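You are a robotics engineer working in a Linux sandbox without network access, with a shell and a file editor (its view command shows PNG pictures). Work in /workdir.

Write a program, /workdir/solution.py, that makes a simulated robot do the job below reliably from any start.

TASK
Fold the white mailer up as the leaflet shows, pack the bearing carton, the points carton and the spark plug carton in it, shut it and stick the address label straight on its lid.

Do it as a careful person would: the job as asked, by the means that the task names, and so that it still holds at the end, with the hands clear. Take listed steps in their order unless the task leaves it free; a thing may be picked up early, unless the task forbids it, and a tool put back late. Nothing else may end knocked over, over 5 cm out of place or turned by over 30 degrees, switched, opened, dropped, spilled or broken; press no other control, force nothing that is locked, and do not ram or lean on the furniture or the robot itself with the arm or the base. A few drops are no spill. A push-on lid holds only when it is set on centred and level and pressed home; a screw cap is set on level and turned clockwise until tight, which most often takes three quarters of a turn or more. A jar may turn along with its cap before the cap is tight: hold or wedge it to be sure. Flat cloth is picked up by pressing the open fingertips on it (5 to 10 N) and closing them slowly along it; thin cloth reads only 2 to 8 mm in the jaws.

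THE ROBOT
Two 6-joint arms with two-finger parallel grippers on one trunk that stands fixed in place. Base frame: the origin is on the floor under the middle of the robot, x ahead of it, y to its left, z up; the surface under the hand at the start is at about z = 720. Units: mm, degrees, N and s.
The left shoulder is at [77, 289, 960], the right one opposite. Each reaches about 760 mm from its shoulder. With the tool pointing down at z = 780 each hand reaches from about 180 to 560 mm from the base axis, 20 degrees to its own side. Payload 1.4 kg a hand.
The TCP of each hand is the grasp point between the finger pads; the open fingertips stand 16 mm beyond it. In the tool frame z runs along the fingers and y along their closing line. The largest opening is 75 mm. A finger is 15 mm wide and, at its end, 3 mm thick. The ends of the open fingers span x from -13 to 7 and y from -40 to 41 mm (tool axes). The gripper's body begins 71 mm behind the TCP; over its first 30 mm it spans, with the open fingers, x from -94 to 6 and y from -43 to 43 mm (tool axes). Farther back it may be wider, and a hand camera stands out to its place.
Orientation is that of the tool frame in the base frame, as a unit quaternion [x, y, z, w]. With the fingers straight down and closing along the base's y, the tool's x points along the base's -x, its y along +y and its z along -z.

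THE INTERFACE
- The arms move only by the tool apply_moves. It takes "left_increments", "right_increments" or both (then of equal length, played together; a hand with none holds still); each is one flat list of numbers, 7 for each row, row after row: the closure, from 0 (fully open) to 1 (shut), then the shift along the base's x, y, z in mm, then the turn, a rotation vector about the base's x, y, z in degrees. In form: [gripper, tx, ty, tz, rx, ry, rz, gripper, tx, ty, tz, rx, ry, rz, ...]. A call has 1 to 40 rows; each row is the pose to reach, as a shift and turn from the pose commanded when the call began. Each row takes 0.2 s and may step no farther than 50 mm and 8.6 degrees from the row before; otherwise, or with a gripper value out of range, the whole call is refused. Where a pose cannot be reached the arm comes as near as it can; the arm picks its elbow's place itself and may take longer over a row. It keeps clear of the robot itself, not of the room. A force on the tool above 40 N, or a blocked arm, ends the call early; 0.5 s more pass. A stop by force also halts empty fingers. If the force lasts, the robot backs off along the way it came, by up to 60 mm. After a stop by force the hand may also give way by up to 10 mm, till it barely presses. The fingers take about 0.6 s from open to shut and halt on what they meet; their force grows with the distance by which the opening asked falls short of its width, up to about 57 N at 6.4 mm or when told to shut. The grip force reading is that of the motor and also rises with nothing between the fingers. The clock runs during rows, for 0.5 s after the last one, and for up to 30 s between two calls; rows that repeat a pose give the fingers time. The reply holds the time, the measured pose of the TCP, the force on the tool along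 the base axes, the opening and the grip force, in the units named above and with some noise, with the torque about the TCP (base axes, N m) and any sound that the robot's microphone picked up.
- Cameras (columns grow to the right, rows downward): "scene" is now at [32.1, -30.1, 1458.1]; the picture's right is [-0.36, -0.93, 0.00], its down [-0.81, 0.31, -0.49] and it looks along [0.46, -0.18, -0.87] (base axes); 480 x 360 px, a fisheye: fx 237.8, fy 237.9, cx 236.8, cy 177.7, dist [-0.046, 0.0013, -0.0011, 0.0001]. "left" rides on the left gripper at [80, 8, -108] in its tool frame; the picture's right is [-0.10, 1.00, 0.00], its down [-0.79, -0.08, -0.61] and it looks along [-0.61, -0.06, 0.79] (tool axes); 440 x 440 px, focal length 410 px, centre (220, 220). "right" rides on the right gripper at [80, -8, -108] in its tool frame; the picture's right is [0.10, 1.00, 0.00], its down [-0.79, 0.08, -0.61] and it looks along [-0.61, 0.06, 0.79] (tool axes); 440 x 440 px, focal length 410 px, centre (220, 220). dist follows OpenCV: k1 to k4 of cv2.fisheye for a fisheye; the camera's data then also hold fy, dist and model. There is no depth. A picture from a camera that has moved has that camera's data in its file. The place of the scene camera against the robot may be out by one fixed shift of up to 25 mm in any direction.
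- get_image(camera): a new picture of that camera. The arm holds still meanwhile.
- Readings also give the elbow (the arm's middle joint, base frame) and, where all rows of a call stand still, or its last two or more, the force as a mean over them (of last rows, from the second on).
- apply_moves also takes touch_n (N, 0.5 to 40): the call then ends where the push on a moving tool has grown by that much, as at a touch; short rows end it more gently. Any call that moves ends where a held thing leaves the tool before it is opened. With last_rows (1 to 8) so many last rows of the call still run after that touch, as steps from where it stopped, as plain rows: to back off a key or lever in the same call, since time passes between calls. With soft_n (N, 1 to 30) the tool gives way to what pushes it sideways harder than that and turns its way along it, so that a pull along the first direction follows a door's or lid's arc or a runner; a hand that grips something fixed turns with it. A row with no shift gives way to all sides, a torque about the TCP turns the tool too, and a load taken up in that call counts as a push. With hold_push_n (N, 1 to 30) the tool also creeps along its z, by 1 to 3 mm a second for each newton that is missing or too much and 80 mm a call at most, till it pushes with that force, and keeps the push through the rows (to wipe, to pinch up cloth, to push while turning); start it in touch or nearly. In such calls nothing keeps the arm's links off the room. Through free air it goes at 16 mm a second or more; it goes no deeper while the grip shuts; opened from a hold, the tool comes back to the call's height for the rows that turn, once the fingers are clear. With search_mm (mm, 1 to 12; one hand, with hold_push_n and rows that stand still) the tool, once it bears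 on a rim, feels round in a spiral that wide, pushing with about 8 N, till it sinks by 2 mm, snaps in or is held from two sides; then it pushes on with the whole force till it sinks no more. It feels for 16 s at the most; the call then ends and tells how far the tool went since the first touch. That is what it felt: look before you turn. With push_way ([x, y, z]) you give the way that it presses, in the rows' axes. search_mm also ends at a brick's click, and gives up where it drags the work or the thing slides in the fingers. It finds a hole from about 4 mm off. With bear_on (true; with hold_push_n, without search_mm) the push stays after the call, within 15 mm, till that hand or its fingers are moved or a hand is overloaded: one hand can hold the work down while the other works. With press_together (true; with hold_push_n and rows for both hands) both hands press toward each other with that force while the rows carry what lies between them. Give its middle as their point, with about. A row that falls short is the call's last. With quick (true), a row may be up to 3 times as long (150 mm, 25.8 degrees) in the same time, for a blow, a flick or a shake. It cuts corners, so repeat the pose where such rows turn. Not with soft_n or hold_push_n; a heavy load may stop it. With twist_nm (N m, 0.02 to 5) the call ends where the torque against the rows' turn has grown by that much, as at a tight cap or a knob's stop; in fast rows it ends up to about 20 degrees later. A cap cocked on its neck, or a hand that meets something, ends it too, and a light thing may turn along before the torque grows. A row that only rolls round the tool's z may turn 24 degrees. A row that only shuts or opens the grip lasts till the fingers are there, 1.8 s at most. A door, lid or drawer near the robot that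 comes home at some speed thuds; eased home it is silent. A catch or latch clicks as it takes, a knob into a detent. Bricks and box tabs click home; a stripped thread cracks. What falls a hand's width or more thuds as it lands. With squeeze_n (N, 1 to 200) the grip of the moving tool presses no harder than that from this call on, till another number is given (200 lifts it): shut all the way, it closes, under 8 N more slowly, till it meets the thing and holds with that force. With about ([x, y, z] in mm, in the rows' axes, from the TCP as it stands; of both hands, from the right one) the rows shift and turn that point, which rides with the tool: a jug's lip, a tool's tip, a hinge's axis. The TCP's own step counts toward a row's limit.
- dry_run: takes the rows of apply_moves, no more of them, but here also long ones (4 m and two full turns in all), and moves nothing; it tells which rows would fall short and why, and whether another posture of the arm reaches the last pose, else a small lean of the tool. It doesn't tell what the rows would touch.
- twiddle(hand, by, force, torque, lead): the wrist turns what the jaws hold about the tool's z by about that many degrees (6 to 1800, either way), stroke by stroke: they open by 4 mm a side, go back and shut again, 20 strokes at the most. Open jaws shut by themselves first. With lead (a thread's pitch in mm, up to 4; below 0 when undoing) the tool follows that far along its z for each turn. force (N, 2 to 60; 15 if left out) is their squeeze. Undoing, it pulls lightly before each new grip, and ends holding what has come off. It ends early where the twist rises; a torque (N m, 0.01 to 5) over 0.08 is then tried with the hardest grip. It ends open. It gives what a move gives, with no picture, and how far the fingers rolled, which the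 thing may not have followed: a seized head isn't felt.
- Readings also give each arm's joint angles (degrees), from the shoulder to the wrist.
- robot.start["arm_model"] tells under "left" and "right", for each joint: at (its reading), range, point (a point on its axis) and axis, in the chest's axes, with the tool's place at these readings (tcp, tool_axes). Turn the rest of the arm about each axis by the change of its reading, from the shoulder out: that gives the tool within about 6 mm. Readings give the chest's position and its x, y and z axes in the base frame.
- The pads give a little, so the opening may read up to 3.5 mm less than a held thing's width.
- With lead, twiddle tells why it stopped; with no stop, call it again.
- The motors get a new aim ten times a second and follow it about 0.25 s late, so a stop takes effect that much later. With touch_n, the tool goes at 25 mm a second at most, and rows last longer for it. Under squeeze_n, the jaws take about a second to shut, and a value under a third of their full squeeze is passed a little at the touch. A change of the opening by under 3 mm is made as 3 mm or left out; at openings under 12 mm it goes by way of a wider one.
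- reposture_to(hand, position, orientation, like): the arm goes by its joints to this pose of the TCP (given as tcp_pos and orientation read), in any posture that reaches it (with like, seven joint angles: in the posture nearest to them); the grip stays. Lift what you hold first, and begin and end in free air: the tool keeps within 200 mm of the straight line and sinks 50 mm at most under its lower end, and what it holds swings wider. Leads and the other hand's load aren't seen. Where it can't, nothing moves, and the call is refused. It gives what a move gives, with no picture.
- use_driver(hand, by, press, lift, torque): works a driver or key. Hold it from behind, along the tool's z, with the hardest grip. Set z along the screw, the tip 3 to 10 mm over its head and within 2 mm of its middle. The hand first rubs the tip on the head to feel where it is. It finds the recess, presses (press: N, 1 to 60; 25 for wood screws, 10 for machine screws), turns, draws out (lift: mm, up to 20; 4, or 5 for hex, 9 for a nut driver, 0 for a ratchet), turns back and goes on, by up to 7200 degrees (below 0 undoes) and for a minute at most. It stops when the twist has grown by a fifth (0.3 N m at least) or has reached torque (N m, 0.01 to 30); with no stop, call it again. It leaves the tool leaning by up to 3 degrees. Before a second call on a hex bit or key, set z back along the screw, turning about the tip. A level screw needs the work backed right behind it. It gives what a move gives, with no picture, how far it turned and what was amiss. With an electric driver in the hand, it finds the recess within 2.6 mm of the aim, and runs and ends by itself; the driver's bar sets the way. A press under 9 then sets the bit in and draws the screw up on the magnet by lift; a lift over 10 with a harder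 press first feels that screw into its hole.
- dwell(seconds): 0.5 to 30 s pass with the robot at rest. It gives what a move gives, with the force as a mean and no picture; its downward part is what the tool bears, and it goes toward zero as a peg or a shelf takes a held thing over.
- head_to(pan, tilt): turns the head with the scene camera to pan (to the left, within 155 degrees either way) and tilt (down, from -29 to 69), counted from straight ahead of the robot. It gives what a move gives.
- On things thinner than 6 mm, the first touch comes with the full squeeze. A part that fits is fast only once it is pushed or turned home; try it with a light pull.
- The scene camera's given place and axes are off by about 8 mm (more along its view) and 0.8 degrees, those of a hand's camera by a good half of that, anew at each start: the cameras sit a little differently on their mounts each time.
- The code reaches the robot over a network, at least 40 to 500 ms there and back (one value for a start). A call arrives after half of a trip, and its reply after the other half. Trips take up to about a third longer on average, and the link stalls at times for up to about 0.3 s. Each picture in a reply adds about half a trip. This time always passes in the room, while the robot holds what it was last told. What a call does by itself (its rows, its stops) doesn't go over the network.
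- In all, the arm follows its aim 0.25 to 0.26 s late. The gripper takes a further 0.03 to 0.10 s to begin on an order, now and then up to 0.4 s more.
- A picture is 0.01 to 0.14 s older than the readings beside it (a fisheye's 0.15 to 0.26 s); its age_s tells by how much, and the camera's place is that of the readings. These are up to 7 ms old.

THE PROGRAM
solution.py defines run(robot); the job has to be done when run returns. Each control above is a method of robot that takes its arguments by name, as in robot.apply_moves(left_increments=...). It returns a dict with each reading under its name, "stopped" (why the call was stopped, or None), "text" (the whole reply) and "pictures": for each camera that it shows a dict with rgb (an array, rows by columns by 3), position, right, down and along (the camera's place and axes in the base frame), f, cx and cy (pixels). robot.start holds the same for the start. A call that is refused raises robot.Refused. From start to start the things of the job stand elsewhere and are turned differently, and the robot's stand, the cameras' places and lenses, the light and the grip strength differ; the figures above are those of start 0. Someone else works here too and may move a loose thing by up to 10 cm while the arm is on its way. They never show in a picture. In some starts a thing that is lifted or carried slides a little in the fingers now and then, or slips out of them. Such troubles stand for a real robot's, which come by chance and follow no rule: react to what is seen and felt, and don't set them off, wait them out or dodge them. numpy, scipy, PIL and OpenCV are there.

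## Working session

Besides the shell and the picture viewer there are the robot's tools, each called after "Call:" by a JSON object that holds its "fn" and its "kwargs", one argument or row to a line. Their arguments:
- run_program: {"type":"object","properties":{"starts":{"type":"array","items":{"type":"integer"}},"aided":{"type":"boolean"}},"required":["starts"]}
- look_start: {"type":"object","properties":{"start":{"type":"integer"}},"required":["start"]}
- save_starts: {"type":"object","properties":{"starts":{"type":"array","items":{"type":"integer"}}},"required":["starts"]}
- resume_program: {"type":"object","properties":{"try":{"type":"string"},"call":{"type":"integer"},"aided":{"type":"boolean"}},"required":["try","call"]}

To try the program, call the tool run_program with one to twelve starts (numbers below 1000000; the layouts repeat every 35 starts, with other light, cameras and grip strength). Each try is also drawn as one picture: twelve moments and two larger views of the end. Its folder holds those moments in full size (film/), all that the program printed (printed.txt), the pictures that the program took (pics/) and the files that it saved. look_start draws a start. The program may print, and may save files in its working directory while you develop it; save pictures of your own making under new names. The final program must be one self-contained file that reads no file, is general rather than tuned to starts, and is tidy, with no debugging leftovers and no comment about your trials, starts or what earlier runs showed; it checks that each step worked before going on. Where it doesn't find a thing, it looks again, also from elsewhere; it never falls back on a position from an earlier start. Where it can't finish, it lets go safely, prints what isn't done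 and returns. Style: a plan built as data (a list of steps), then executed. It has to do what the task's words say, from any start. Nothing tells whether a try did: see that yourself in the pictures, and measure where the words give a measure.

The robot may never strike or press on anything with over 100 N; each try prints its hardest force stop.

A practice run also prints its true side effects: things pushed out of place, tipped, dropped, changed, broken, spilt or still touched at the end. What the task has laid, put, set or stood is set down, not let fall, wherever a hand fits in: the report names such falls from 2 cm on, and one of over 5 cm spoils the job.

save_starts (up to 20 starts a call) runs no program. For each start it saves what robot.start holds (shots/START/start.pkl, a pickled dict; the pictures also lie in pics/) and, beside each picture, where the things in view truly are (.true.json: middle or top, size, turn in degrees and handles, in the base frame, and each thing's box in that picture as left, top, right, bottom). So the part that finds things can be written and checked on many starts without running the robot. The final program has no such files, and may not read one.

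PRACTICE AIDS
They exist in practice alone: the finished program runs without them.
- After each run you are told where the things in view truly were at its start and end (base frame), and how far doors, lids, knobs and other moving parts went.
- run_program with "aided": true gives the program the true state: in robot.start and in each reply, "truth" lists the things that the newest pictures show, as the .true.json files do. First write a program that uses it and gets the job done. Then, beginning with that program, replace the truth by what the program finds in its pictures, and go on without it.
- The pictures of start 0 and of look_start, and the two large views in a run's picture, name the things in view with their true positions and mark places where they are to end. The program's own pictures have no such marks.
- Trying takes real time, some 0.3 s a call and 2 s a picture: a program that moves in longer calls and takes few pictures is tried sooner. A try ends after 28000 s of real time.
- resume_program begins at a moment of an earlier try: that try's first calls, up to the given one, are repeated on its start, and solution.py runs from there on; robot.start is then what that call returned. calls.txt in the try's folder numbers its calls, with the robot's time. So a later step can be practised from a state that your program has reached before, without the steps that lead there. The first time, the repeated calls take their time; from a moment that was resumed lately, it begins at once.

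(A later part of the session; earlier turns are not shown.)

```bash
cd /workdir; cat src/e_job.py src/k_plan.py src/b_box.py
```

```text
# ---------------------------------------------------------------- the robot at the table

HEAD = dict(pan=0.0, tilt=58.0)
SPRING = {"front": 4, "back": 4, "lid": 5, "tuck": 6, "ear": 10, "wing": 8, "inner": 6, "outer": 2, "top": 3}


def face_points(faces, step=12.0):
    """Points on the edges of faces, and on the lines from there to their middles."""
    rims = [apply(T, np.vstack([edge_points(polygon, min(step, np.ptp(polygon, axis=0).max() - 1))[0],
                                np.c_[polygon, np.zeros(len(polygon))]])) for T, polygon in faces]
    return np.vstack([np.linspace(rim, rim.mean(0), 3, endpoint=False).reshape(-1, 3) for rim in rims])


def footprint(polygons):
    """The cells of the map that some outlines cover."""
    mask = np.zeros(GRID.shape[:2], np.uint8)
    for polygon in polygons:
        cv2.fillPoly(mask, [np.round(cell(polygon) * 8).astype(np.int32)], 1, shift=3)
    return mask > 0


def laid(T, polygon):
    return apply(T, np.c_[polygon, np.zeros(len(polygon))])


def distance_to(cells):
    """A function that gives how far points lie from some cells of the map."""
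    distances = PITCH * np.minimum(cv2.distanceTransform((~cells).astype(np.uint8), cv2.DIST_L2, 5), 200)
    return lambda points: sample(distances, cell(points))


class Job:
    """The robot, and what it knows of the things on the table."""

    def __init__(self, robot):
        self.rig = Rig(robot)
        self.left, self.right = self.arms = self.rig.arms
        self.survey = Survey(self.arms)
        self.masks = {}             # where each hand's open fingers leave its camera's view free
        self.frame = None           # the mailer's
        self.angles = {}            # of its creases that have been bent
        self.cartons = list_cartons()       # those that are still on the table
        self.label = None           # its frame on the feeder
        self.table = self.tall = self.clutter = np.zeros(GRID.shape[:2], bool)
        self.scene = None, None     # the count of calls when the newest scene picture was taken, and that picture
        self.setbacks = 0           # how often the present step has failed
        self.backdrop = 1.0         # where the scene camera has the bare table behind the mailer

    def other(self, arm):
        return self.right if arm is self.left else self.left

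    # Looking

    def look(self, arm=None):
        """A picture from an arm's camera or from the scene camera, with its corrected pose."""
        name = arm.name if arm else "scene"
        if not arm and self.scene[0] == self.rig.calls:
            return copy(self.scene[1])
        self.rig.wait()
        view = View(self.rig.call("get_image", camera=name)["pictures"][name])
        if arm:
            view.given, view.pose = arm.q, arm.camera(arm.q, arm.errors)
            view.free = self.masks.get(arm, view.free)
        else:
            view.given, view.pose = view.pose, view.pose @ nudge(self.survey.scene_error)
        for seen in self.arms:
            if seen is not arm:
                view.hide(*seen.body(seen.q, seen.opening))
        #@ log_view(self,view,name)
        if not arm:
            self.scene = self.rig.calls, view
        return copy(view)

    def locate(self, *unsure):
        """Finds the mailer anew, and the angles of its creases; those named may stand at any angle."""
        for attempt in range(2):
            view = self.look()
            view.free = view.free * self.backdrop
            frame, angles, share = self.fit(view, self.frame, unsure)
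            if share < 0.92:
                frame, angles, share = self.fit(view, frame, unsure, angles)
            if share < 0.85:
                other = seek(view, [(np.clip(2 * view.card, 0, 1), lambda T: mailer_faces(T, self.angles))],
                             self.frame, 126, range(-35, 36, 5), 6.0)
                frame, angles, share = max((frame, angles, share), self.fit(view, other, unsure), key=lambda fit: fit[2])
            #@ log_locate(self,frame,angles,share,unsure)
            if share > 0.55:
                self.frame, self.angles = frame, angles
                return
            self.park()
        raise Failed("the mailer isn't seen as it should be")

    def fit(self, view, frame, unsure, angles=None):
        angles = dict(angles or self.angles)
        for _ in range(2 if unsure else 1):
            for name in unsure:
                angles[name] = best_angle(view, frame, angles, name, np.arange(-90, 151, 8.0))
                angles[name] = best_angle(view, frame, angles, name, angles[name] + np.arange(-6, 7, 2.0))
            frame, angles, share = fit_mailer(view, frame, angles, {name: SPRING[name.split()[-1]] for name in angles})
        return frame, angles, share

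    def confirm(self):
        """With a hand on its way to the mailer: checks that it still lies there."""
        before = self.frame
        self.locate()
        if max(np.divide(gap(before, self.frame), (15, 6))) > 1:
            raise Moved("the mailer has been moved")

    def find(self, finder, what):
        """Looks for a thing with the scene camera, then with the hands' cameras from round the table."""
        where = grown(self.table, -4)
        frame = finder(self.look(), where)
        if frame is None:
            self.park()
            frame = finder(self.look(), where)
        for arm in self.arms:
            for x, y, azimuth in ((330, 430, 60), (470, 400, 20), (420, 220, 0)):
                if frame is None:
                    self.swing_to(arm, Way(shift(x, y * arm.side, TABLE + 280) @ heading(azimuth * arm.side, 95, 180), OPEN))
                    frame = finder(self.look(arm), where)
            if frame is None:
                self.park(arm)
        if frame is None:
            raise Failed("the %s isn't found" % what)
        return frame

    def map_table(self):
        """Finds the table and all that stands on it."""
        self.park()
        view = self.look()
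        self.table = find_table(view)
        self.label = self.find(find_label, "label")
        for carton in self.cartons:
            carton.frame = self.find(carton.find, carton.name)
        loose = grown(view.cover(blank_faces(self.frame) + [f for c in self.cartons for f in c.faces(c.frame)]), 4)
        feeder = view.cover(feeder_faces(self.label) + label_faces(self.label))
        other = grown((view.foreign > 0.6) & ~loose & (view.free > 0), -1)
        self.tall = grown(grown(view.plan(other & ~grown(feeder, 4)) > 0.5, -2) & grown(self.table, -8), 3)
        self.clutter = self.tall | footprint(laid(*face) for face in feeder_faces(self.label) + label_faces(self.label))
        self.backdrop = 1.0 - grown(other | (feeder > 0), 2)
        #@ log_map(self,view)

    # Moving through free air

    def obstacles(self, but=None):
        faces = mailer_faces(self.frame, self.angles)[::2] if self.frame is not None else []
        if self.label is not None:
            faces += feeder_faces(self.label) + label_faces(self.label)
        for carton in self.cartons:
            faces += carton.faces(carton.frame) if carton is not but and carton.frame is not None else []
        rim = GRID[self.tall & ~grown(self.tall, -1)][::3]
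        return cKDTree(np.vstack([rim + (0.15 * z, 0, TABLE + z) for z in range(10, 300, 30)] + ([face_points(faces)] if faces else [[UP]])))

    def clearance(self, arm, q, width, obstacles, load=0.0):
        """How far an arm, with a load of that radius in its fingers, keeps from the things, the table and the other arm."""
        middles, radii = arm.body(q, width)
        other = self.other(arm)
        others, sizes = other.body(other.goal, other.width)
        tip = arm.tip_at(q)[:3, 3]
        return min((obstacles.query(middles)[0] - radii).min(), (middles[:, 2] - radii).min() - TABLE,
                   (np.linalg.norm(middles[:, None] - others, axis=2) - radii[:, None] - sizes).min(),
                   obstacles.query(tip)[0] - load)

    def swing_to(self, arm, way, carrying=None):
        """Takes a hand by its joints to a pose, over whatever stands between."""
        way, obstacles = as_way(way), self.obstacles(carrying)
        width = max(arm.width, way.width or 0)
        load = max(carrying.size) / 2 if carrying else 0
        clear = lambda q: self.clearance(arm, q, width, obstacles, load)
        end = arm.solve(way.tip)
        needed, routes = min(14, clear(arm.goal) - 2, clear(end) - 2), []
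        for rise in (0, 25, 50, 90, 140, 200):
            level = min(arm.wanted[2, 3], way.tip[2, 3]) + rise
            try:
                route = [arm.solve(shift(z=max(level - T[2, 3], rise / 2)) @ T) for T in (arm.wanted, way.tip) if rise] + [end]
            except Failed:
                continue
            routes.append((min(clear(q) for a, b in zip([arm.goal] + route, route)
                               for q in np.linspace(a, b, 3 + int(np.abs(b - a).max() / 6))), route))
            if routes[-1][0] >= needed:
                break
        least, route = max(routes, key=lambda found: found[0])
        #@ if least<needed: print('   tight swing',arm.name,round(least),round(needed),way.tip[:3,3].round())
        self.rig.move({arm: [Way(joints=q) for q in route[:-1]] + [Way(width=way.width, joints=end)]}, 120 if carrying else 200)
        if arm.adrift and not carrying and clear(end) > 30:
            self.rig.anchor(arm)

    def park(self, *arms):
        for arm in arms or sorted(self.arms, key=lambda arm: -arm.wanted[2, 3]):
            rest = tool((230, 500 * arm.side, 930), -UP, rotate(rz(45 * arm.side), (-1, 0, 0)))
            if gap(arm.wanted, rest)[0] > 5:
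                self.swing_to(arm, rest)

    # Paths at the mailer are given in its frame and as for the left hand; the right hand mirrors them.

    def placed(self, paths):
        return {arm: [as_way(way).placed(self.frame, arm.side) for way in ways] for arm, ways in paths.items()}

    def handiest(self, arm, choices, ways_for):
        """The first of some choices whose ways a hand reaches with room to spare, or else the one with the most room."""
        return max(choices, key=lambda choice: min(8, arm.room(*(way.tip for way in self.placed({arm: ways_for(choice)})[arm]))))

    def move(self, arm, *ways, **options):
        self.rig.move(self.placed({arm: ways}), **options)

    def follow(self, arm, *ways, **options):
        self.rig.follow(self.placed({arm: ways}), **options)

    def swing(self, arm, way, carrying=None):
        self.swing_to(arm, self.placed({arm: [way]})[arm][0], carrying)

    def draw_back(self, arm, distance, **options):
        self.rig.move({arm: [SLACK, arm.wanted @ shift(z=-distance)]}, **options)

    def stand_off(self, *arms):
        """Takes hands to where they wait beside the mailer without hiding it."""
        for arm in arms:
            self.swing_to(arm, shift(330, np.clip(self.frame[1, 3], -40, 120) + 370 * arm.side, TABLE + 190)
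                          @ heading(15 * arm.side, 80, 180))

    def let_go(self):
        """Brings both hands clear, whatever they were doing."""
        for arm in self.arms:
            arm.goal, arm.push, arm.extra = arm.q.copy(), np.zeros(6), np.zeros(3)
            self.rig.move({arm: [SLACK]})
        for arm in sorted(self.arms, key=lambda arm: -arm.wanted[2, 3]):
            for act in (lambda: self.rig.grip(arm, min(arm.opening + 16, OPEN)), lambda: self.draw_back(arm, 70, speed=50),
                        lambda: self.park(arm)):
                try:
                    act()
                except Failed:
                    arm.goal = arm.q.copy()

    # Calibration

    def survey_poses(self, arm, count):
        """Varied poses, well over the table, from which a hand's camera sees the blank."""
        random, poses, obstacles = np.random.default_rng(len(self.survey.sightings)), [], self.obstacles()
        while len(poses) < count:
            T = rz(random.uniform(-80, 20) * arm.side) @ ry(180 - random.uniform(-20, 45)) @ rx(random.uniform(-25, 25))
            T = T @ rz(random.uniform(-100, 100))
            camera = T @ inv(TIP) @ arm.lens
            target = apply(self.frame, [random.uniform(-130, 130), random.uniform(-60, 170), 0])
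            T[:3, 3] = target - rotate(camera, [0, -0.2, 1]) * random.uniform(230, 340) - camera[:3, 3]
            q, room = arm.exact(T)
            if room > 12 and camera[2, 2] < -0.55 and T[2, 3] > TABLE + 115 and T[0, 3] > 230:
                if self.clearance(arm, q, OPEN, obstacles) > 45:
                    poses.append(q)
        route = [arm.goal]
        while poses:
            route.append(poses.pop(int(np.argmin([np.abs(q - route[-1]).max() for q in poses]))))
        return route[1:]

    def sight_blank(self):
        """Finds the flat blank with the scene camera."""
        self.park()
        view = self.look()
        frame, share = find_blank(view)
        if share < 0.45:
            raise Failed("the flat mailer isn't found")
        return frame, view

    def calibrate(self, count):
        """Learns the errors of the arms and cameras from pictures of the blank where it lies now."""
        survey = self.survey
        self.frame, scene = self.sight_blank()
        survey.places.append([*self.frame[:2, 3], yaw_of(self.frame)])
        survey.add(None, scene, scene.given, *match_blank(scene, self.frame, 3)[:2])
        for arm in self.arms:
            views = []
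            for q in self.survey_poses(arm, count):
                self.swing_to(arm, Way(arm.tip_at(q), OPEN))
                views.append(self.look(arm))
            if gap(self.sight_blank()[0], on_table(*survey.places[-1]))[0] > 8:
                raise Moved("the mailer has been moved")
            if arm not in self.masks:
                tips, hand = find_tips(views)
                survey.tips[arm], self.masks[arm] = (views[0], tips), 1.0 - grown(hand, 3).astype(np.float32)
            used = 0
            for view in views:
                view.free, view.pose = self.masks[arm], arm.camera(view.given, arm.errors)
                frame, information, share = match_blank(view, on_table(*survey.places[-1]), 45 if used < 3 else 15)
                if share > 0.7:
                    survey.add(arm, view, view.given, frame, information)
                    sizes = survey.solve()
                    used += 1
            #@ print('   cal',arm.name,used,sizes.round(1))
            if used < count / 2:
                raise Failed("the %s hand's camera doesn't see the blank well" % arm.name)
        self.frame = on_table(*survey.places[-1])


# ---------------------------------------------------------------- the plan

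class Step:
    """One step of the job: what to do, and how to tell that it worked.

    bends gives, for each crease that the step moves, its usual angle afterwards, and the least and most allowed.
    """

    def __init__(self, title, action, *arguments, bends=None, check=None, at=None, tries=3):
        self.title, self.action, self.arguments = title, action, arguments
        self.bends, self.check, self.at, self.tries = bends or {}, check, at, tries

    def do(self, job):
        if self.at:
            bring(job, self.at)
        self.action(job, *self.arguments)
        job.angles.update({name: usual for name, (usual, *_) in self.bends.items()})
        if self.at or self.bends:
            job.locate(*self.bends)
        for name, (_, *limits) in self.bends.items():
            if limits and not limits[0] <= job.angles[name] <= limits[1]:
                raise Failed("the %s stands at %.0f degrees" % (name, job.angles[name]))
        if self.check and not self.check(job, *self.arguments):
            raise Failed("it isn't seen to be done")


def look_round(job):
    job.rig.call("head_to", **HEAD)
    job.frame = job.sight_blank()[0]
    job.map_table()


def learn_errors(job, count):
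    job.calibrate(count)
    job.map_table()


def side_steps(arm, station):
    side = arm.name
    return [Step("fold the %s ears in" % side, fold_ears, arm, at=station,
                 bends={"front": (90, 80, 100), "back": (90, 80, 100)}),
            Step("roll the %s wall over" % side, fold_side, arm, at=station,
                 bends={side + " outer": (90, 80, 100), side + " top": (80,), side + " inner": (100, 60, 160)})]


def make_plan(job):
    left, right = job.arms
    return [
        Step("find the things", look_round),
        Step("check the arms and cameras", learn_errors, 9),
        Step("lay the mailer ready", learn_errors, 7, at=FLAT),
        Step("lift the right wall's edge", prise_side, right, at=FLAT),
        Step("lift the left wall's edge", prise_side, left, at=FLAT),
        Step("lift the front wall's edge", prise_front, left, at=FLAT),
        Step("fold the front wall up", fold_front, left,
             bends={"front": (84, 70, 100), "left front ear": (-40,), "right front ear": (-40,)}),
        Step("lift the left wing's edge", prise_wing, left),
        Step("fold the back wall up", fold_back, left,
             bends={"back": (85, 70, 100), "lid": (0,), "left wing": (5,), "left back ear": (-14,), "right back ear": (-14,)}),
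        *side_steps(left, LEFT_SIDE),
        *side_steps(right, RIGHT_SIDE),
        *[Step("pack the " + carton.name, pack, carton, at=SHUTTING, check=is_packed, tries=5) for carton in job.cartons],
        Step("fold the left wing in", fold_wing, left, at=SHUTTING, bends={"left wing": (103, 85, 160)}),
        Step("fold the right wing in", fold_wing, right, at=SHUTTING, bends={"right wing": (103, 85, 160)}),
        Step("fold the tuck in", fold_tuck, right, bends={"lid": (-5,), "tuck": (58, 35, 110)}),
        Step("shut the lid", shut_lid, right, bends={"lid": (90, 82, 100), "tuck": (90, 70, 160)}),
        Step("stick the label on", stick_label, right, check=label_is_on)]


def carry_out(job, step):
    for job.setbacks in range(step.tries):
        try:
            step.do(job)
            return True
        except (Failed, job.rig.robot.Refused) as trouble:
            print("Trouble as I tried to %s: %s." % (step.title, trouble))
            #@ if STRICT and not isinstance(trouble,Moved) and 'slipped' not in str(trouble): return False
            job.let_go()
    return False


def run(robot):
    job = Job(robot)
    plan = make_plan(job)
    for number, step in enumerate(plan):
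        if not carry_out(job, step):
            print("Not done: " + "; ".join(step.title for step in plan[number:]) + ".")
            return
    job.park()
    print("The mailer is folded, packed, shut and labelled.")
# ---------------------------------------------------------------- the mailer

def mirrored(half):
    return list(half) + [(-x, y) for x, y in half[::-1] if x]


def flipped(outline, sx=1, sy=1):
    return [(sx * x, sy * y) for x, y in outline[::sx * sy]]


def list_panels():
    """Each panel of the flat blank: its parent, a point of its crease, the way it runs from there, its outline."""
    panels = {
        "floor": (None, None, None, mirrored([(103.3, -61.5), (103.3, 61.5)])),
        "front": ("floor", (0, -61.5), (0, -1), mirrored(
            [(0, -111.5), (4, -112.3), (7.2, -114.5), (9.3, -118), (10, -122.3), (99.8, -122.3), (99.8, -61.5)])),
        "back": ("floor", (0, 61.5), (0, 1), mirrored([(99.8, 61.5), (99.8, 122.4)])),
        "lid": ("back", (0, 122.4), (0, 1), mirrored([(92, 122.4), (92, 242.4)])),
        "tuck": ("lid", (0, 242.4), (0, 1), mirrored(
            [(87.8, 242.4), (87.8, 277), (86.3, 283.5), (82, 290), (76, 294.8), (68, 297.3)]))}
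    ear = [(99.8, 64.3), (153.7, 64.3), (157.6, 68), (157.6, 104.2), (133, 118.4), (99.8, 120.7)]
    for side, s in (("left", -1), ("right", 1)):
        for name, parent, x, outline in (
                ("front ear", "front", 99.8, flipped(ear, 1, -1)), ("back ear", "back", 99.8, ear),
                ("outer", "floor", 103.3, [(103.3, -63.3), (164.3, -63.3), (164.3, 63.3), (103.3, 63.3)]),
                ("top", side + " outer", 164.3, [(164.3, -59), (171.1, -59), (171.1, 59), (164.3, 59)]),
                ("inner", side + " top", 171.1, [(171.1, -59), (230.3, -56), (230.3, 56), (171.1, 59)]),
                ("wing", "lid", 92, [(92, 123.5), (97, 123.5), (101, 126.7), (109, 130.6), (115.3, 135.3), (121.7, 141.5),
                                     (133.6, 157), (144.2, 176), (144.2, 217.7), (92, 235.8)])):
            panels[side + " " + name] = parent, (s * x, 0), (s, 0), flipped(outline, s)
    return panels


PANELS = list_panels()


def flat_crease(name):
    """A frame on a panel's crease in the flat blank: x runs out along the panel, z to the mailer's inside."""
    _, point, way, _ = PANELS[name]
    return shift(*point, CARD / 2) @ rz(np.degrees(np.arctan2(way[1], way[0])))


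def folded(name, angles):
    """The pose that takes a panel's points from the flat blank to their place with the creases at these angles."""
    if PANELS[name][0] is None:
        return np.eye(4)
    return crease(name, angles) @ ry(-angles.get(name, 0.0)) @ inv(flat_crease(name))


def crease(name, angles):
    """Where that frame of a panel's crease is with the other creases at these angles."""
    return folded(PANELS[name][0], angles) @ flat_crease(name)
```

```bash
cd /workdir; cat dev/devlib.py; cat dev/o.sh dev/build.sh; cat dev/pose.py; cat dev/off.py
```

```text
import pickle, os, sys, copyreg, time
REAL={}
import builtins
def print(*a,**k):
    if 'file' in k or globals().get('MOCK'): return builtins.print(*a,**k)
    with open('out.txt','a') as f: builtins.print(*a,file=f,**k)
    if str(a[0]).startswith(('Trouble','GAVE','Not done','The mailer is')): builtins.print(*[str(x)[:200] for x in a])
np.set_printoptions(precision=1,suppress=True,linewidth=200)
class Spy:
    """dev wrapper: counts calls, keeps the newest truth"""
    def __init__(s,robot,n=0): s.r=robot; s.n=n; s.start=robot.start; s.Refused=robot.Refused; s.truth={t['name']:t for t in robot.start.get('truth',[])}; s.last=robot.start
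    def __getattr__(s,k):
        def f(**a):
            t0=time.time(); r=getattr(s.r,k)(**a); s.n+=1; s.last=r; REAL[k]=REAL.get(k,0)+time.time()-t0
            s.truth={t['name']:t for t in r.get('truth',[])}
            for key in r:
                if 'sound' in key or 'hear' in key or 'short' in key or 'reach' in key: print('   [%d] %s: %s'%(s.n,key,r[key]))
            for line in r.get('text','').splitlines():
                if re.search('click|thud|heard|crack',line): print('   [%d] TEXT'%s.n,line[:200])
            if r.get('stopped'): print('   [%d] STOP'%s.n,r['stopped'])
            return r
        return f
def _arm(name,d):
    a=Arm.__new__(Arm); a.__dict__.update(d); return a
class P(pickle.Pickler):
    def persistent_id(s,o):
        if isinstance(o,Spy): return 'spy'
        if isinstance(o,(type,type(_arm))) and globals().get(o.__name__) is o: return 'cls:'+o.__name__
    def reducer_override(s,o):
        if globals().get(type(o).__name__) is type(o) and not isinstance(o,(type,Spy)): return copyreg._reconstructor,(type(o),object,None),o.__dict__
        return NotImplemented
def save(job,name):
    spy=job.rig.robot; job.assume=None
    with open(f'ck_{name}.pkl','wb') as f: P(f).dump((job,spy.n))
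    print('CHECKPOINT',name,'call',spy.n)
def restore(robot,run,name):
    spy=Spy(robot)
    class U(pickle.Unpickler):
        def persistent_load(s,pid): return spy if pid=='spy' else globals()[pid[4:]]
    job,spy.n=U(open(f'/workdir/runs/{run}/ck_{name}.pkl','rb')).load()
    for a in job.arms: a.push=np.r_[a.push,np.zeros(6-len(a.push))]; a.extra=getattr(a,'extra',np.zeros(3)); a.adrift=getattr(a,'adrift',False)
    JOBS[:]=[job]
    return job
JOBS=[]
AB={'left':'L','right':'R','front':'f','back':'b','outer':'out','inner':'in','wall':'W','ear':'E','lid':'lid','wing':'wing','top':'top','tuck':'tuck','flap':''}
def angles(job):
    T=job.rig.robot.truth; s=' '.join(''.join(AB[w] for w in n.split()[2:])+'=%d'%round(t['now']) for n,t in sorted(T.items()) if 'now' in t)
    m=T.get('white mailer')
    return s+(' | %s yaw %.0f tilt %s'%([int(v) for v in m['centre']],m['yaw'],m['tilt']) if m else '')
def where(job,arm): return '%s %s F%s w%.0f'%(arm.name[0],apply(inv(job.frame),arm.tip[:3,3]),rotate(inv(job.frame),arm.force),arm.opening)
def show(job,label,*cams):
    job.rig.wait()
    for c in cams:
        r=job.rig.call('get_image',camera=c); cv2.imwrite('s_%03d_%s_%s.png'%(job.rig.robot.n,label.replace(' ','_'),c),r['pictures'][c]['rgb'][...,::-1])
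    print(f'[{job.rig.robot.n}]',label,*[where(job,a) for a in job.arms if a.tip[2,3]<915 or abs(a.tip[1,3])<400],'|',angles(job))
def brief(job,label,arm,cam,*keys):
    job.rig.wait()
    for c in cam.split():
        r=job.rig.call('get_image',camera=c); cv2.imwrite('s_%03d_%s_%s.png'%(job.rig.robot.n,label.replace(' ','_'),c),r['pictures'][c]['rgb'][...,::-1])
    print(f'[{job.rig.robot.n}]',label,where(job,arm),'g%.0f'%arm.grip_force,*[w for w in angles(job).split() if w.split('=')[0] in keys],angles(job).partition('|')[2].replace(', ',',').replace('yaw ','').replace(' tilt 0','') if keys else '')
_wait=Rig.wait
def _logged(s,seconds=0.5):
    _wait(s,seconds)
    if isinstance(s.robot,Spy):
        with open('log.txt','a') as f:
            for a in s.arms: print(a.side,*a.aim,*a.q,*a.force,*s.robot.last[a.name+'_wrist_torque'],file=f)
Rig.wait=_logged
import re
def dry(job,arm,tips):
    origin=chain(arm.side,arm.aim)[0]; flat=[]
    for T in tips:
        T=T@inv(TIP); flat+=[1-arm.width/OPEN,*(T[:3,3]-origin[:3,3]),*rotvec(T@inv(origin))]
    return job.rig.robot.dry_run(**{arm.name+'_increments':[float(v) for v in flat]})
def finger(T,toward,width):
    return T@shift(0,-np.sign(T[:3,1]@toward)*(width/2+2),0)
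def seen_tip(job,arm):
    v=job.look(arm); f,info,share=match_blank(v,job.frame,6)
    return inv(f)@arm.tip_at(arm.q),share
def now(job,name): return job.rig.robot.truth.get('white mailer '+name,{}).get('now',np.nan)
def quick_carry(job,arm,src,dst,width,z=6):
    rig=job.rig; best=None
    for k in (0,90,180,270):
        for lean in (0,15,30,40):
            G=rz(k)@tool((0,0,z+5*sin(lean)),(sin(lean),0,-cos(lean)),(-1,0,0)); room=min(arm.solve(P@shift(z=h)@G)[1] for P in (src,dst) for h in (0,80))-lean/3
            if best is None or room>best[0]: best=room,G
    G=best[1]; rig.swing({arm:src@shift(z=90)@G}); rig.move({arm:[Way(src@shift(z=30)@G,width=75)]}); rig.settle(arm); rig.move({arm:[src@G]},60)
    rig.send({arm:[(arm.aim,0)]},squeeze_n=8); rig.move({arm:[src@shift(z=60)@G,dst@shift(z=60)@G,dst@shift(z=10)@G]}); rig.move({arm:[dst@G]},30); rig.send({arm:[(arm.aim,75)]},squeeze_n=200); rig.move({arm:[dst@shift(z=90)@G]})
def true_frame(job):
    t=job.rig.robot.truth.get('white mailer')
    if t and not globals().get('MOCK'): job.frame=on_table(t['centre'][0],t['centre'][1],t['yaw'])
    return job.frame
def ori(az,el,roll): return rz(az)@ry(90+el)@rz(180+roll)
_rmove=Rig.move
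def _lmove(s,paths,speed=120.0,**o):
    _rmove(s,paths,speed,**o)
    if isinstance(s.robot,Spy) and not globals().get('MOCK'):
        with open('moves.txt','a') as f:
            B=JOBS[0].frame if JOBS and JOBS[0].frame is not None else np.eye(4)
            print(s.robot.n,*['%s want%s miss%s push%s w%.0f g%.0f dq%s'%(a.name[0],apply(inv(B),a.wanted[:3,3]).round(),rotate(inv(B),(a.tip-a.wanted)[:3,3]).round(),rotate(inv(B),a.push[:3]),a.opening,a.grip_force,(a.aim-a.q).round()) for a in paths],file=f)
Rig.move=_lmove
NOTE=[]; LEANS=[]; LOADS=[]
def log_view(job,view,name):
    if globals().get('MOCK'): return
    spy=job.rig.robot; p=spy.last['pictures'][name]
    pickle.dump(dict(picture=p,pose=view.pose,free=np.packbits(view.free>0),truth=spy.truth,frame=job.frame,angles=job.angles),open('v_%04d_%s.pkl'%(spy.n,name),'wb'))
def short(n): return ''.join(AB[w] for w in n.split())
def true_angles(job):
    out={}
    for n,t in job.rig.robot.truth.items():
        if 'now' in t: out[' '.join(w for w in n.split()[2:] if w not in('wall','flap') and not(w=='lid' and 'lid ' in n))]=t['now']
    return out
def log_locate(job,frame,angles,share,unsure):
    t=job.rig.robot.truth.get('white mailer'); A=true_angles(job)
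    print('[%d] at'%job.rig.robot.n,frame[:2,3].round(),'%.1f'%yaw_of(frame),'share %.2f'%share,'err %s'%np.r_[frame[:2,3]-t['centre'][:2],wrap(yaw_of(frame)-t['yaw'])] if t else '',
          *['%s=%.0f%s'%(short(n),a,'/%.0f'%A[n] if n in A else '') for n,a in angles.items() if n in unsure or abs(a-A.get(n,a))>6])
def log_map(job,view):
    im=np.dstack([view.plan(view.rgb[...,k]) for k in (2,1,0)]).astype(np.uint8); im[job.clutter,2]=255; im[job.table&~grown(job.table,-1)]=(255,0,255)
    for c in job.cartons: cv2.polylines(im,[cell(laid(c.frame,rectangle(*c.size[:2]))).round().astype(np.int32)],True,(0,255,0))
    cv2.imwrite('map_%d.png'%job.rig.robot.n,im.transpose(1,0,2)[::-1,::-1])
    for n,f in [(c.name,c.frame) for c in job.cartons]+[('address label',job.label)]:
        t=job.rig.robot.truth.get(n); print('   ',n,f[:2,3].round(),round(yaw_of(f)),t and np.r_[f[:2,3]-t['centre'][:2],(yaw_of(f)-t['yaw']+45)%90-45])
STRICT=True
def play(robot,first=0,last=99,source=None):
    """dev driver: steps first..last, a checkpoint after each"""
    job=restore(robot,*source) if source else Job(Spy(robot)); JOBS[:]=[job]; job.assume={}
    cs=job.cartons; job.cartons=job.all=getattr(job,'all',list(cs)); plan=make_plan(job); job.cartons=cs
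    for k,step in list(enumerate(plan))[first:last+1]:
        print('==',k,step.title,time.strftime('%H:%M:%S'),{a:round(b) for a,b in REAL.items()},'cpu %.0f'%time.process_time()); REAL.clear(); LEANS.clear(); LOADS.clear(); job.assume=dict(job.angles)
        ok=carry_out(job,step)
        if LEANS: print('   lean',max(LEANS,key=lambda l:l[1]))
        if LOADS: print('   load',max(LOADS,key=lambda l:l[1]))
        if not ok: print('GAVE UP',step.title); show(job,'failed','scene','left','right'); return job
        save(job,'s%d'%k)
    return job

def auto(robot):
    """the checkpoint whose time matches this resumed start"""
    import glob
    t=robot.start['t']; best=None
    if t<0.5: return None,0
    for f in sorted(glob.glob('/workdir/runs/*/out.txt')):
        d=os.path.dirname(f)
        if not os.path.exists(d+'/calls.txt') or not glob.glob(d+'/ck_*'): continue
        T={int(l.split()[0]):float(l.split()[1]) for l in open(d+'/calls.txt') if l[0].isdigit()}
        for name,n in re.findall(r'CHECKPOINT (\S+) call (\d+)',open(f).read()):
            if int(n) in T and (best is None or abs(T[int(n)]-t)<=best[0]): best=abs(T[int(n)]-t),os.path.basename(d),name
    print('RESUMED',best)
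    return best[1:],int(re.search(r'\d+',best[2]).group())+1
def popped(default=None):
    import fcntl
    with open('/workdir/dev/queue.txt','r+') as f:
        fcntl.flock(f,fcntl.LOCK_EX); L=f.read().splitlines(); f.seek(0); f.truncate(); f.write('\n'.join(L[1:]))
    print('PARAMS',L[:1]); return eval(L[0]) if L else default
X={}
def go(robot,last=99,count=None):
    source,first=auto(robot)
    return play(robot,first,last if count is None else first+count-1,source)
#!/bin/bash
# o.sh run start firststep [laststep]
awk -v a=$3 -v b=${4:-99} '/^== /{k=$2} k>=a && k<=b' /workdir/runs/$1_start$2/out.txt | grep -v -E "^CHECK|^   (load|lean|prise lean)" | sed -E 's/ [0-9:]{8} \{.*//; s/np.float[0-9]*//g; s/  +/ /g; s/\[ /[/g; s/\. / /g; s/\.\]/]/g' | cut -c1-${W:-170}
#!/bin/bash
cd /workdir; cat src/*.py dev/devlib.py dev/shape.py $1 | sed -E 's/^( *)#@ /\1/' > solution.py; python3 -m py_compile solution.py
"""search hand headings: best(job-like frames, point, angles, touch)"""
import sys,os,pickle,numpy as np
os.makedirs('/tmp/mock',exist_ok=True); os.chdir('/tmp/mock')
G={'__name__':'sol'}; exec(compile(open('/workdir/solution.py').read(),'solution.py','exec'),G); globals().update({k:v for k,v in G.items() if not k.startswith('__') and k!='print'}); G['MOCK']=True
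st=pickle.load(open('/workdir/shots/18/start.pkl','rb')); ARM={1:Arm('left',st),-1:Arm('right',st)}
def gaps(side,local,width,ang,B,skip=(),free=18):
    """least gap of the hand (beyond `free` mm from the tip) to panels and table, and what"""
    if not G['_PP']: G['_PP'].update({n:G['_panelpts'](n) for n in PANELS})
    p,names=hand_cloud(1,width); p=apply(inv(TIP),p); keep=p[:,2]<-free; d=-p[keep,2]; p=apply(local,p[keep]); tree=cKDTree(p); out=[(p[:,2].min(),'table')]
    for n in PANELS:
        if n not in skip:
            e,i=tree.query(apply(folded(n,ang),G['_PP'][n]),distance_upper_bound=40); j=e.argmin()
            if e[j]<40: out.append((e[j]-1.4,'%s@%.0f'%(n,d[i[j]])))
    return min(out)
def rooms(side,locals_,frames): return min(ARM[side].room(Way(L).placed(B,side).tip) for L in locals_ for B in frames)
def best(side,point,ang,frames,az,dip,roll,width=0,skip=(),n=4,back=(0,),cap=10,free=18):
    R=[]
    for h in product(az,dip,roll):
        Ls=[shift(*point)@heading(*h)@shift(z=-b) for b in back]; r=rooms(side,Ls,frames)
        if r>0:
            g=min(gaps(side,L,width,ang,frames[0],skip,free) for L in Ls); R.append((min(r*.7,g[0],cap)+.02*(r+g[0]),h,round(r),round(g[0]),g[1]))
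    R.sort(reverse=True); return [x[1:] for x in R[:n]]
LS=[on_table(415,-20,-92),on_table(400,20,-90),on_table(415,130,-80)]
import json,glob,pickle,time,sys,re,os
NOTE=[];LEANS=[];LOADS=[]
exec(re.sub(r'(?m)^( *)#@ ',r'\1',''.join(open(f).read() for f in sorted(glob.glob('/workdir/src/*.py')))))
np.set_printoptions(precision=1,suppress=True,linewidth=200)
def load(f):
    d=pickle.load(open(f,'rb')); v=View(d['picture']); v.pose=d['pose']; v.free=np.unpackbits(d['free'])[:v.free.size].reshape(v.free.shape).astype(np.float32); v.d=d; return v
def views(run,name=''): return sorted(glob.glob(f'/workdir/runs/{run}*/v_*{name}*.pkl'))
def draw(v,faces=(),zoom=3,crop=None):
    im=v.rgb[...,::-1].copy(); im[v.free<.5]=im[v.free<.5]*[.5,1,.5]; im=cv2.resize(im,None,fx=zoom,fy=zoom,interpolation=cv2.INTER_CUBIC)
    for T,p in faces: cv2.polylines(im,[(((v.project(laid(T,p))+.5)*zoom-.5)*8).round().astype(np.int32)],True,(255,0,255),1,cv2.LINE_AA,3)
    return im if crop is None else im[crop[1]*zoom:crop[3]*zoom,crop[0]*zoom:crop[2]*zoom]
def sheet(ims,n):
    ims=list(ims); ims+=[0*ims[0]]*(-len(ims)%n); cv2.imwrite('/workdir/v/a.png',np.vstack([np.hstack(ims[i:i+n]) for i in range(0,len(ims),n)]))
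```

```bash
cd /workdir; cat src/e_place.py; sed -n 1,75p src/c_see.py; grep -n "def " src/c_see.py
```

```text
# ---------------------------------------------------------------- making room

def box(left, right, front, back):
    return [(left, front), (right, front), (right, back), (left, back)]


class Station:
    """Where the mailer lies for a stage of the work: as near to a handy place as may be, with room for all that it
    and the low parts of the hands sweep. The farther left it lies, the more it is turned."""

    def __init__(self, x, y, most_y, turn, card, hands):
        self.x, self.y, self.most_y, self.turn, self.card = x, y, most_y, turn, card
        self.rim = np.vstack([edge_points(polygon, 8)[0] for polygon in card + hands])

    def yaw(self, y):
        return -90 + self.turn * (y - self.y)

    def cost(self, frame, room):
        x, y = frame[:2, 3]
        lack = max(0, 15 - room(apply(frame, self.rim)).min())
        return np.square([(x - self.x) / 12, (y - self.y) / 50, wrap(yaw_of(frame) - self.yaw(y)) / 4, lack / 2]).sum()

    def place(self, job):
        room = distance_to(job.clutter)
        return min((on_table(x, y, self.yaw(y) + skew) for x, y, skew in product(
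            range(self.x, self.x - 55, -6), range(self.y - 60, self.most_y + 1, 10), (-4, 0, 4))), key=lambda T: self.cost(T, room))

    def suits(self, job):
        """Whether the mailer lies well enough where it is."""
        room, best = distance_to(job.clutter), self.place(job)
        return self.cost(job.frame, room) < self.cost(best, room) + 2 or max(np.divide(gap(best, job.frame), (9, 3))) < 1


FLAT = Station(416, 20, 180, 0.12, [BLANK, box(-250, 250, -160, 70)], [box(0, 271, -135, 65)])
LEFT_SIDE = Station(415, 10, 180, 0.08, [box(-275, 233, -125, 125)], [])
RIGHT_SIDE = Station(395, 10, 240, 0.03, [box(-110, 275, -125, 125)], [box(0, 303, -171, 186), box(0, 360, -156, 96)])
SHUTTING = Station(440, 0, 120, 0.0, [box(-150, 150, -100, 100)], [box(0, 195, -100, 130)])
STATIONS = (FLAT, LEFT_SIDE, RIGHT_SIDE, SHUTTING)
PIVOT = shift(0, 60)            # the middle of the flat blank


def drag_route(job, target):
    """Poses of the flat blank, a stroke apart, that take it to target past the things that can't be moved."""
    room = distance_to(job.clutter | (GRID[..., 0] < 120))
    rim = edge_points(BLANK, 12)[0]
    frame_at = lambda p: on_table(*p) @ inv(PIVOT)
    clear = lambda p: room(apply(frame_at(p), rim)).min()
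    start, end = (np.r_[(T @ PIVOT)[:2, 3], yaw_of(T)] for T in (job.frame, target))
    needed, turn, routes = min(20, clear(start) - 3, clear(end) - 3), wrap(end[2] - start[2]), []
    for yaw in start[2] + np.array([turn, turn - 360 * np.sign(turn)]):
        routes.append([start, np.r_[end[:2], yaw]])
        routes += [[start, np.r_[x, y, start[2]], np.r_[x, y, yaw], np.r_[end[:2], yaw]]
                   for x in range(400, 501, 20) for y in range(0, 261, 20)]
    strokes = lambda a, b: max(np.linalg.norm((b - a)[:2]) / 110, abs(b - a)[2] / 45)
    for route in sorted(routes, key=lambda route: sum(map(strokes, route, route[1:])) + 0.01 * len(route)):
        legs = [(a, b) for a, b in zip(route, route[1:]) if strokes(a, b) > 0.12 or b is route[-1]]
        if all(clear(p) >= needed for a, b in legs for p in np.linspace(a, b, 2 + int(8 * strokes(a, b)))):
            return [frame_at(p) for a, b in legs for p in np.linspace(a, b, 2 + int(strokes(a, b)))[1:]]
    raise Failed("there is no room to turn the mailer")


def between_frames(A, B, count):
    """Frames of the mailer, evenly from A to B."""
    return [blend(A @ PIVOT, B @ PIVOT, s) @ inv(PIVOT) for s in np.linspace(0, 1, count)]


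def drag(job, target):
    """One stroke: both hands press on the flat blank and slide it to target."""
    frames = between_frames(job.frame, target, 3 + int(max(np.divide(gap(job.frame @ PIVOT, target @ PIVOT), (20, 8)))))
    middle, on_top = frames[len(frames) // 2], distance_to(~job.table)
    points = np.array([(x, y, CARD) for x in range(-140, 141, 10) for y in range(-100, 221, 10)
                       if cv2.pointPolygonTest(np.float32(BLANK), (x, y), True) > 13])
    points = points[np.minimum(on_top(apply(job.frame, points)), on_top(apply(target, points))) > 25]
    paths = {}
    for arm in job.arms:
        x, y, _ = (middle @ PIVOT)[:3, 3]
        point = points[np.linalg.norm(apply(middle, points) - (np.clip(x, 350, 480), y + 145 * arm.side, TABLE), axis=1).argmin()]
        paths[arm] = [shift(*apply(T, point)) @ heading(-5 * arm.side, 72, 180) for T in frames]
        job.swing_to(arm, Way(shift(z=45) @ paths[arm][0], 0))
    job.rig.move({arm: [shift(z=6) @ path[0]] for arm, path in paths.items()})
    job.rig.settle(*job.arms, within=1.5, tries=2)
    job.rig.move({arm: [path[0], Way(push=-7 * UP)] for arm, path in paths.items()}, 40)
    job.rig.follow({arm: [Way(T, push=3.8 * unit((T - last)[:3, 3] + 1e-6) - 7 * UP, loose=UP) for last, T in zip(path, path[1:])]
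                    + [Way(path[-1], push=3 * unit((path[-1] - path[-2])[:3, 3] + 1e-6) - 7 * UP, loose=UP)] * 2
                    for arm, path in paths.items()}, most=3, speed=60)
    #@ [brief(job,'dragged',a,'') for a in job.arms]
    job.rig.move({arm: [Way(push=-6 * UP), SLACK, shift(z=40) @ path[-1]] for arm, path in paths.items()})
    job.frame = target


def shove(job, arm, target):
    """Slides the mailer by its standing front wall."""
    jaws = lambda height=0: shift(-35, -62, 36 + height) @ heading(0, 75, 180)
    job.swing(arm, Way(jaws(80), 40))
    job.confirm()
    job.move(arm, jaws(80), jaws())
    job.rig.settle(arm)
    job.rig.grip(arm, 0, 20)
    job.frame = target
    job.move(arm, jaws(), speed=50)
    job.rig.settle(arm)
    job.rig.grip(arm, 40)
    job.move(arm, jaws(80))


def bring(job, station):
    """Brings the mailer to a station, after taking the cartons out of its way and out of that of later stages."""
    for _ in range(16):
        job.park()
        job.locate()
        flat, there, place = job.angles.get("front", 0) < 45, station.suits(job), station.place(job)
        route = [job.frame] + ([] if there else drag_route(job, place) if flat else [place])
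        swept = [laid(T, polygon) for A, B in zip(route, route[1:] + route[-1:]) for T in between_frames(A, B, 8)
                 for polygon in (station.card if there or not flat else [BLANK])]
        for later in STATIONS[STATIONS.index(station):]:
            swept += [laid(T, polygon) for T in [later.place(job)] for polygon in later.card]
        if clear_cartons(job, footprint(swept)):
            continue
        if there:
            return
        if flat:
            drag(job, route[1])
        else:
            shove(job, job.right if max(T[1, 3] for T in route) < 110 else job.left, place)
    raise Failed("the mailer doesn't get to its place")


# ---------------------------------------------------------------- the cartons

def reach_of(job, arm, grasp, width, obstacles):
    """How well a hand can come to a grasp: the least of its room to its limits and to the things round it."""
    room = arm.room(grasp, grasp @ shift(z=-70), shift(z=40) @ grasp)
    if room < 3:
        return room
    raised = shift(z=14) @ grasp
    return min(room, *(job.clearance(arm, arm.exact(T)[0], min(width + 24, OPEN), obstacles) for T in (raised, raised @ shift(z=-60))))


def packing_hand(job, carton, frame, obstacles):
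    """The hand, and the carton's frame among its like turns, that serve best for packing it; and how well."""
    arm = job.left if frame[1, 3] > 0 else job.right
    grasp, width = carton.packing_grasp
    reach, turn = max((reach_of(job, arm, frame @ rz(turn) @ grasp, width, obstacles), turn) for turn in carton.like_turns())
    return arm, frame @ rz(turn), reach


def pick(job, arm, carton, grasp, width):
    """Takes a carton from the table, after a close look at it."""
    job.swing_to(arm, Way(carton.frame @ grasp @ shift(z=-70), OPEN))
    job.rig.settle(arm, within=1.5, tries=2)
    view = job.look(arm)
    seen = carton.find(view, np.linalg.norm(GRID - carton.frame[:3, 3] * (1, 1, 0), axis=2) < 70)
    if seen is None:
        raise Moved("the %s isn't where it was" % carton.name)
    seen = fit_place(view, view.foreign, carton.faces, seen, 5.0)[0]
    seen = min((seen @ rz(turn) for turn in carton.like_turns()), key=lambda T: gap(T, carton.frame)[1])
    #@ if not globals().get('MOCK'): print('   close look',carton.name,(seen-carton.frame)[:3,3],round(wrap(yaw_of(seen)-yaw_of(carton.frame)),1),carton.note)
    if max(np.divide(gap(seen, carton.frame), (28, 20))) > 1:
        raise Moved("the %s has been moved" % carton.name)
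    job.rig.move({arm: [Way(seen @ grasp @ shift(z=-35), min(width + 24, OPEN))]})
    job.rig.settle(arm)
    job.rig.move({arm: [seen @ grasp]}, 60)
    job.rig.settle(arm, tries=2)
    job.rig.grip(arm, 0, 8)
    job.rig.wait(1)
    check_held(arm, carton, width)
    job.rig.move({arm: [shift(z=22) @ seen @ grasp]}, 60)


def check_held(arm, carton, width):
    if not width - 6 < arm.opening < width + 3:
        raise Failed("the %s isn't in the fingers" % carton.name)


def set_down(job, arm, carton, frame, grasp, width):
    job.rig.move({arm: [shift(z=7) @ frame @ grasp]}, 60)
    job.rig.settle(arm)
    check_held(arm, carton, width)
    job.rig.move({arm: [shift(z=-2.5) @ frame @ grasp]}, 30)
    job.rig.grip(arm, width + 7)
    carton.frame = frame


def move_aside(job, carton, swept):
    """Sets a carton down clear of the swept cells, and turned as the packing grasp needs."""
    obstacles = job.obstacles(carton)
    others = footprint(laid(c.frame, rectangle(*c.size[:2])) for c in job.cartons if c is not carton)
    rim = edge_points(rectangle(*carton.size[:2]), 10)[0]
    limits = [(distance_to(cells), least) for cells, least in ((swept, 40), (job.clutter, 45), (others, 45), (~job.table, 22))]
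    here = carton.frame[:3, 3]
    side = 1 if here[1] > 0 else -1
    spots = [(x, y, yaw) for x in range(260, 661, 20) for y in range(-600, 641, 20) for yaw in range(-40, 41, 20)]
    cost = lambda x, y, yaw: (0.4 * np.hypot(x - here[0], y - here[1]) + np.hypot(x - 420, y - 330 * side)
                              + abs(yaw - np.degrees(np.arctan2(y - 300 * side, x - 60))))
    grasps = []
    for arm, turn, dip, roll, ahead in product(job.arms, range(0, 360, 90), (90, 70, 55, 45), (0, 180), (0, -0.25)):
        grasp, width = carton.grasp(dip, ahead, turn, roll)
        if width < 65:
            reach = reach_of(job, arm, carton.frame @ grasp, width, obstacles)
            grasps.append((min(reach, 10) + dip / 50 + 8 * ahead - width / 20 + arm.side * side, arm, grasp, width))
    grasps.sort(key=lambda option: -option[0])
    places = (on_table(*spot) for spot in sorted(spots, key=lambda spot: cost(*spot)))
    places = (T for T in places if all(room(apply(T, rim)).min() > least for room, least in limits))
    places = list(islice((T for T in places if packing_hand(job, carton, T, obstacles)[2] > 8), 12))
    for (merit, arm, grasp, width), place, turn in product(grasps[:12], places, carton.like_turns()):
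        end = place @ rz(turn)
        if reach_of(job, arm, end @ grasp, width, obstacles) > 5:
            #@ print('   aside',carton.name,here,round(yaw_of(carton.frame)),'->',place[:2,3],round(yaw_of(place)),arm.name,round(merit),width)
            pick(job, arm, carton, grasp, width)
            job.swing_to(arm, shift(z=22) @ end @ grasp, carton)
            set_down(job, arm, carton, end, grasp, width)
            job.rig.move({arm: [Way(width=min(width + 24, OPEN)), shift(z=50) @ end @ grasp]})
            return
    raise Failed("there is no free place for the " + carton.name)


def clear_cartons(job, swept):
    """Moves one carton that lies in or at the swept cells, if there is one; tells whether it did."""
    room = distance_to(swept)
    for carton in job.cartons:
        carton.frame = job.find(carton.find, carton.name)
    for carton in job.cartons:
        if room(laid(carton.frame, rectangle(*carton.size[:2]))).min() < 14:
            move_aside(job, carton, swept)
            return True
    return False


def inside(job):
    """The cells of the map over the mailer's floor."""
    return footprint([laid(job.frame, box(-85, 85, -55, 55))])


def is_packed(job, carton):
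    packed = carton.coloured(job.look(), inside(job))[0] > 0.12
    if packed:
        job.cartons.remove(carton)
    return packed


def pack(job, carton):
    carton.frame = job.find(carton.find, carton.name)
    arm, frame, reach = packing_hand(job, carton, carton.frame, job.obstacles(carton))
    if reach < 4:
        move_aside(job, carton, footprint(laid(job.frame, polygon) for polygon in SHUTTING.card))
        arm, frame, reach = packing_hand(job, carton, carton.frame, job.obstacles(carton))
    grasp, width = carton.packing_grasp
    carton.frame = frame
    pick(job, arm, carton, grasp, width)
    over = lambda x, y, z: job.frame @ shift(x, y, z) @ rz(90) @ grasp
    (x, y), beside = carton.slot, -175 * arm.side
    job.swing_to(arm, over(beside, -35, 25), carton)
    job.locate()
    check_held(arm, carton, width)
    job.rig.move({arm: [over(beside, -35, 76), over(x, min(y, 0), 76), over(x, y, 70)]}, 100)
    job.rig.settle(arm, within=1.5, tries=2)
    set_down(job, arm, carton, job.frame @ shift(x, y, CARD) @ rz(90), grasp, width)
    #@ brief(job,'set',arm,arm.name)
    job.rig.move({arm: [over(x, y, 66), over(x, min(y, 0), 76), over(beside, -35, 90)]}, 100)
    job.stand_off(arm)


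# ---------------------------------------------------------------- pictures

def sample(image, uv):
    return map_coordinates(image, [uv[..., 1], uv[..., 0]], order=1, cval=0.0)


def blur(image, sigma):
    return cv2.GaussianBlur(np.asarray(image, np.float32), (0, 0), sigma)


def grown(mask, size):
    """A mask widened by so many cells, or narrowed if that is below 0."""
    disc = cv2.getStructuringElement(cv2.MORPH_ELLIPSE, (2 * abs(size) + 1,) * 2)
    return (cv2.dilate if size > 0 else cv2.erode)(mask.astype(np.uint8), disc) > 0


class View:
    """A picture with the pose of the camera that took it. Its colours are measured against the table's."""

    def __init__(self, picture):
        self.pose = pose_of(picture["position"], picture["right"], picture["down"], picture["along"])
        self.focal = np.array([picture["f"], picture.get("fy", picture["f"])])
        self.centre = np.array([picture["cx"], picture["cy"]]) - 0.5
        self.fisheye = [] if picture.get("dist") is None else list(picture["dist"])
        #@ self.rgb=picture["rgb"]
        r, g, b = rgb = np.moveaxis(blur(picture["rgb"], 0.7) + 3, 2, 0)
        brown = (1.6 * b < r) & (r < 2.7 * b) & (1.2 * g < r) & (r < 1.75 * g) & (g > 50)
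        r, g, b = rgb / np.float32(np.median(rgb[:, brown], 1) if brown.sum() > 2000 else (125, 85, 60))[:, None, None]
        self.light, self.red, self.blue = g, np.log(r / g), np.log(b / g)
        self.card = (b - r) / 1.4                               # 1 on white card, 0 on the table
        self.foreign = np.minimum(np.hypot(self.red, self.blue) / 0.42, 1)
        self.free = np.ones_like(g)                             # 0 where the picture tells nothing

    def project(self, points, pose=None):
        p = apply(inv(self.pose if pose is None else pose), points)
        if not self.fisheye:
            return p[..., :2] / np.maximum(p[..., 2:], 1.0) * self.focal + self.centre
        radius = np.maximum(np.hypot(p[..., 0], p[..., 1]), 1e-9)
        angle = np.arctan2(radius, p[..., 2])
        bent = angle * np.polyval([*self.fisheye[::-1], 1], angle ** 2)
        return p[..., :2] * (bent / radius)[..., None] * self.focal + self.centre

    def plan(self, image, height=0.0):
        """An image of this view as it falls on the map's grid at a height over the table."""
        uv = self.project(GRID + (TABLE + height) * UP).astype(np.float32)
        return cv2.remap(np.asarray(image, np.float32), uv[..., 0], uv[..., 1], cv2.INTER_LINEAR)

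    def hide(self, middles, radii):
        """Marks what lies behind some balls as not seen."""
        self.free = self.free.copy()
        for middle, radius in zip(middles, radii):
            ray = middle - self.pose[:3, 3]
            if ray @ self.pose[:3, 2] > 20:
                across = unit(np.cross(ray, self.pose[:3, 0]))
                ring = [cos(a) * across + sin(a) * np.cross(unit(ray), across) for a in range(0, 360, 30)]
                cv2.fillConvexPoly(self.free, self.project(middle + (radius + 6) * np.array(ring)).round().astype(np.int32), 0)

    def cover(self, faces, zoom=1):
        """The pixels that some faces cover. A face is a pose and an outline in its plane z = 0."""
        mask = np.zeros(np.multiply(self.free.shape, zoom), np.uint8)
        for T, polygon in faces:
            ring = np.c_[polygon, np.zeros(len(polygon))]
            ring = np.linspace(ring, np.roll(ring, -1, 0), 3, endpoint=False, axis=1).reshape(-1, 3)
            uv = np.clip((self.project(apply(T, ring)) + 0.5) * zoom - 0.5, -9000, 9000)
            cv2.fillPoly(mask, [np.round(uv * 8).astype(np.int32)], 1, shift=3)
        return mask


PITCH = 5.0
GRID = np.stack(np.meshgrid(np.arange(-150, 1101, PITCH), np.arange(-800, 801, PITCH), 0), -1)[:, :, 0]


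def cell(points):
    """The map's column and row of points."""
    return (np.asarray(points)[..., :2] - GRID[0, 0, :2]) / PITCH
3:def sample(image, uv):
7:def blur(image, sigma):
11:def grown(mask, size):
20:    def __init__(self, picture):
34:    def project(self, points, pose=None):
43:    def plan(self, image, height=0.0):
48:    def hide(self, middles, radii):
58:    def cover(self, faces, zoom=1):
73:def cell(points):
78:def peak(plan):
83:def rectangle(length, width):
87:def cuboid(T, size):
95:def edge_points(polygon, step=4.0):
105:def placed_edges(poses, points, normals):
111:def seen_edges(view, points, normals, tangents):
118:def outline(view, faces, step=4.0):
129:def seek(view, parts, frame, reach, yaws, step):
152:def find_edges(view, image, edges, reach):
164:def fit_shape(view, image, faces_at, x, spread, reaches):
188:def fit_place(view, image, faces_at, frame, rise=0.01):
208:def blank_faces(frame):
212:def label_faces(frame):
217:def feeder_faces(frame):
221:def find_blank(view):
234:def match_blank(view, frame, search):
247:def find_table(view):
259:    def __init__(self, name, size, colour, slot, dip, ahead):
264:    def grasp(self, dip, ahead, turn=0, roll=180):
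269:    def like_turns(self):
273:    def faces(self, frame):
276:    def coloured(self, view, where):
281:    def find(self, view, where):
292:def is_blue(view):
296:def is_red(view):
300:def is_yellow(view):
304:def list_cartons():
310:def find_label(view, where):
326:def mailer_faces(frame, angles):
331:def best_angle(view, frame, angles, name, tried):
340:def fit_mailer(view, frame, angles, spreads):
```

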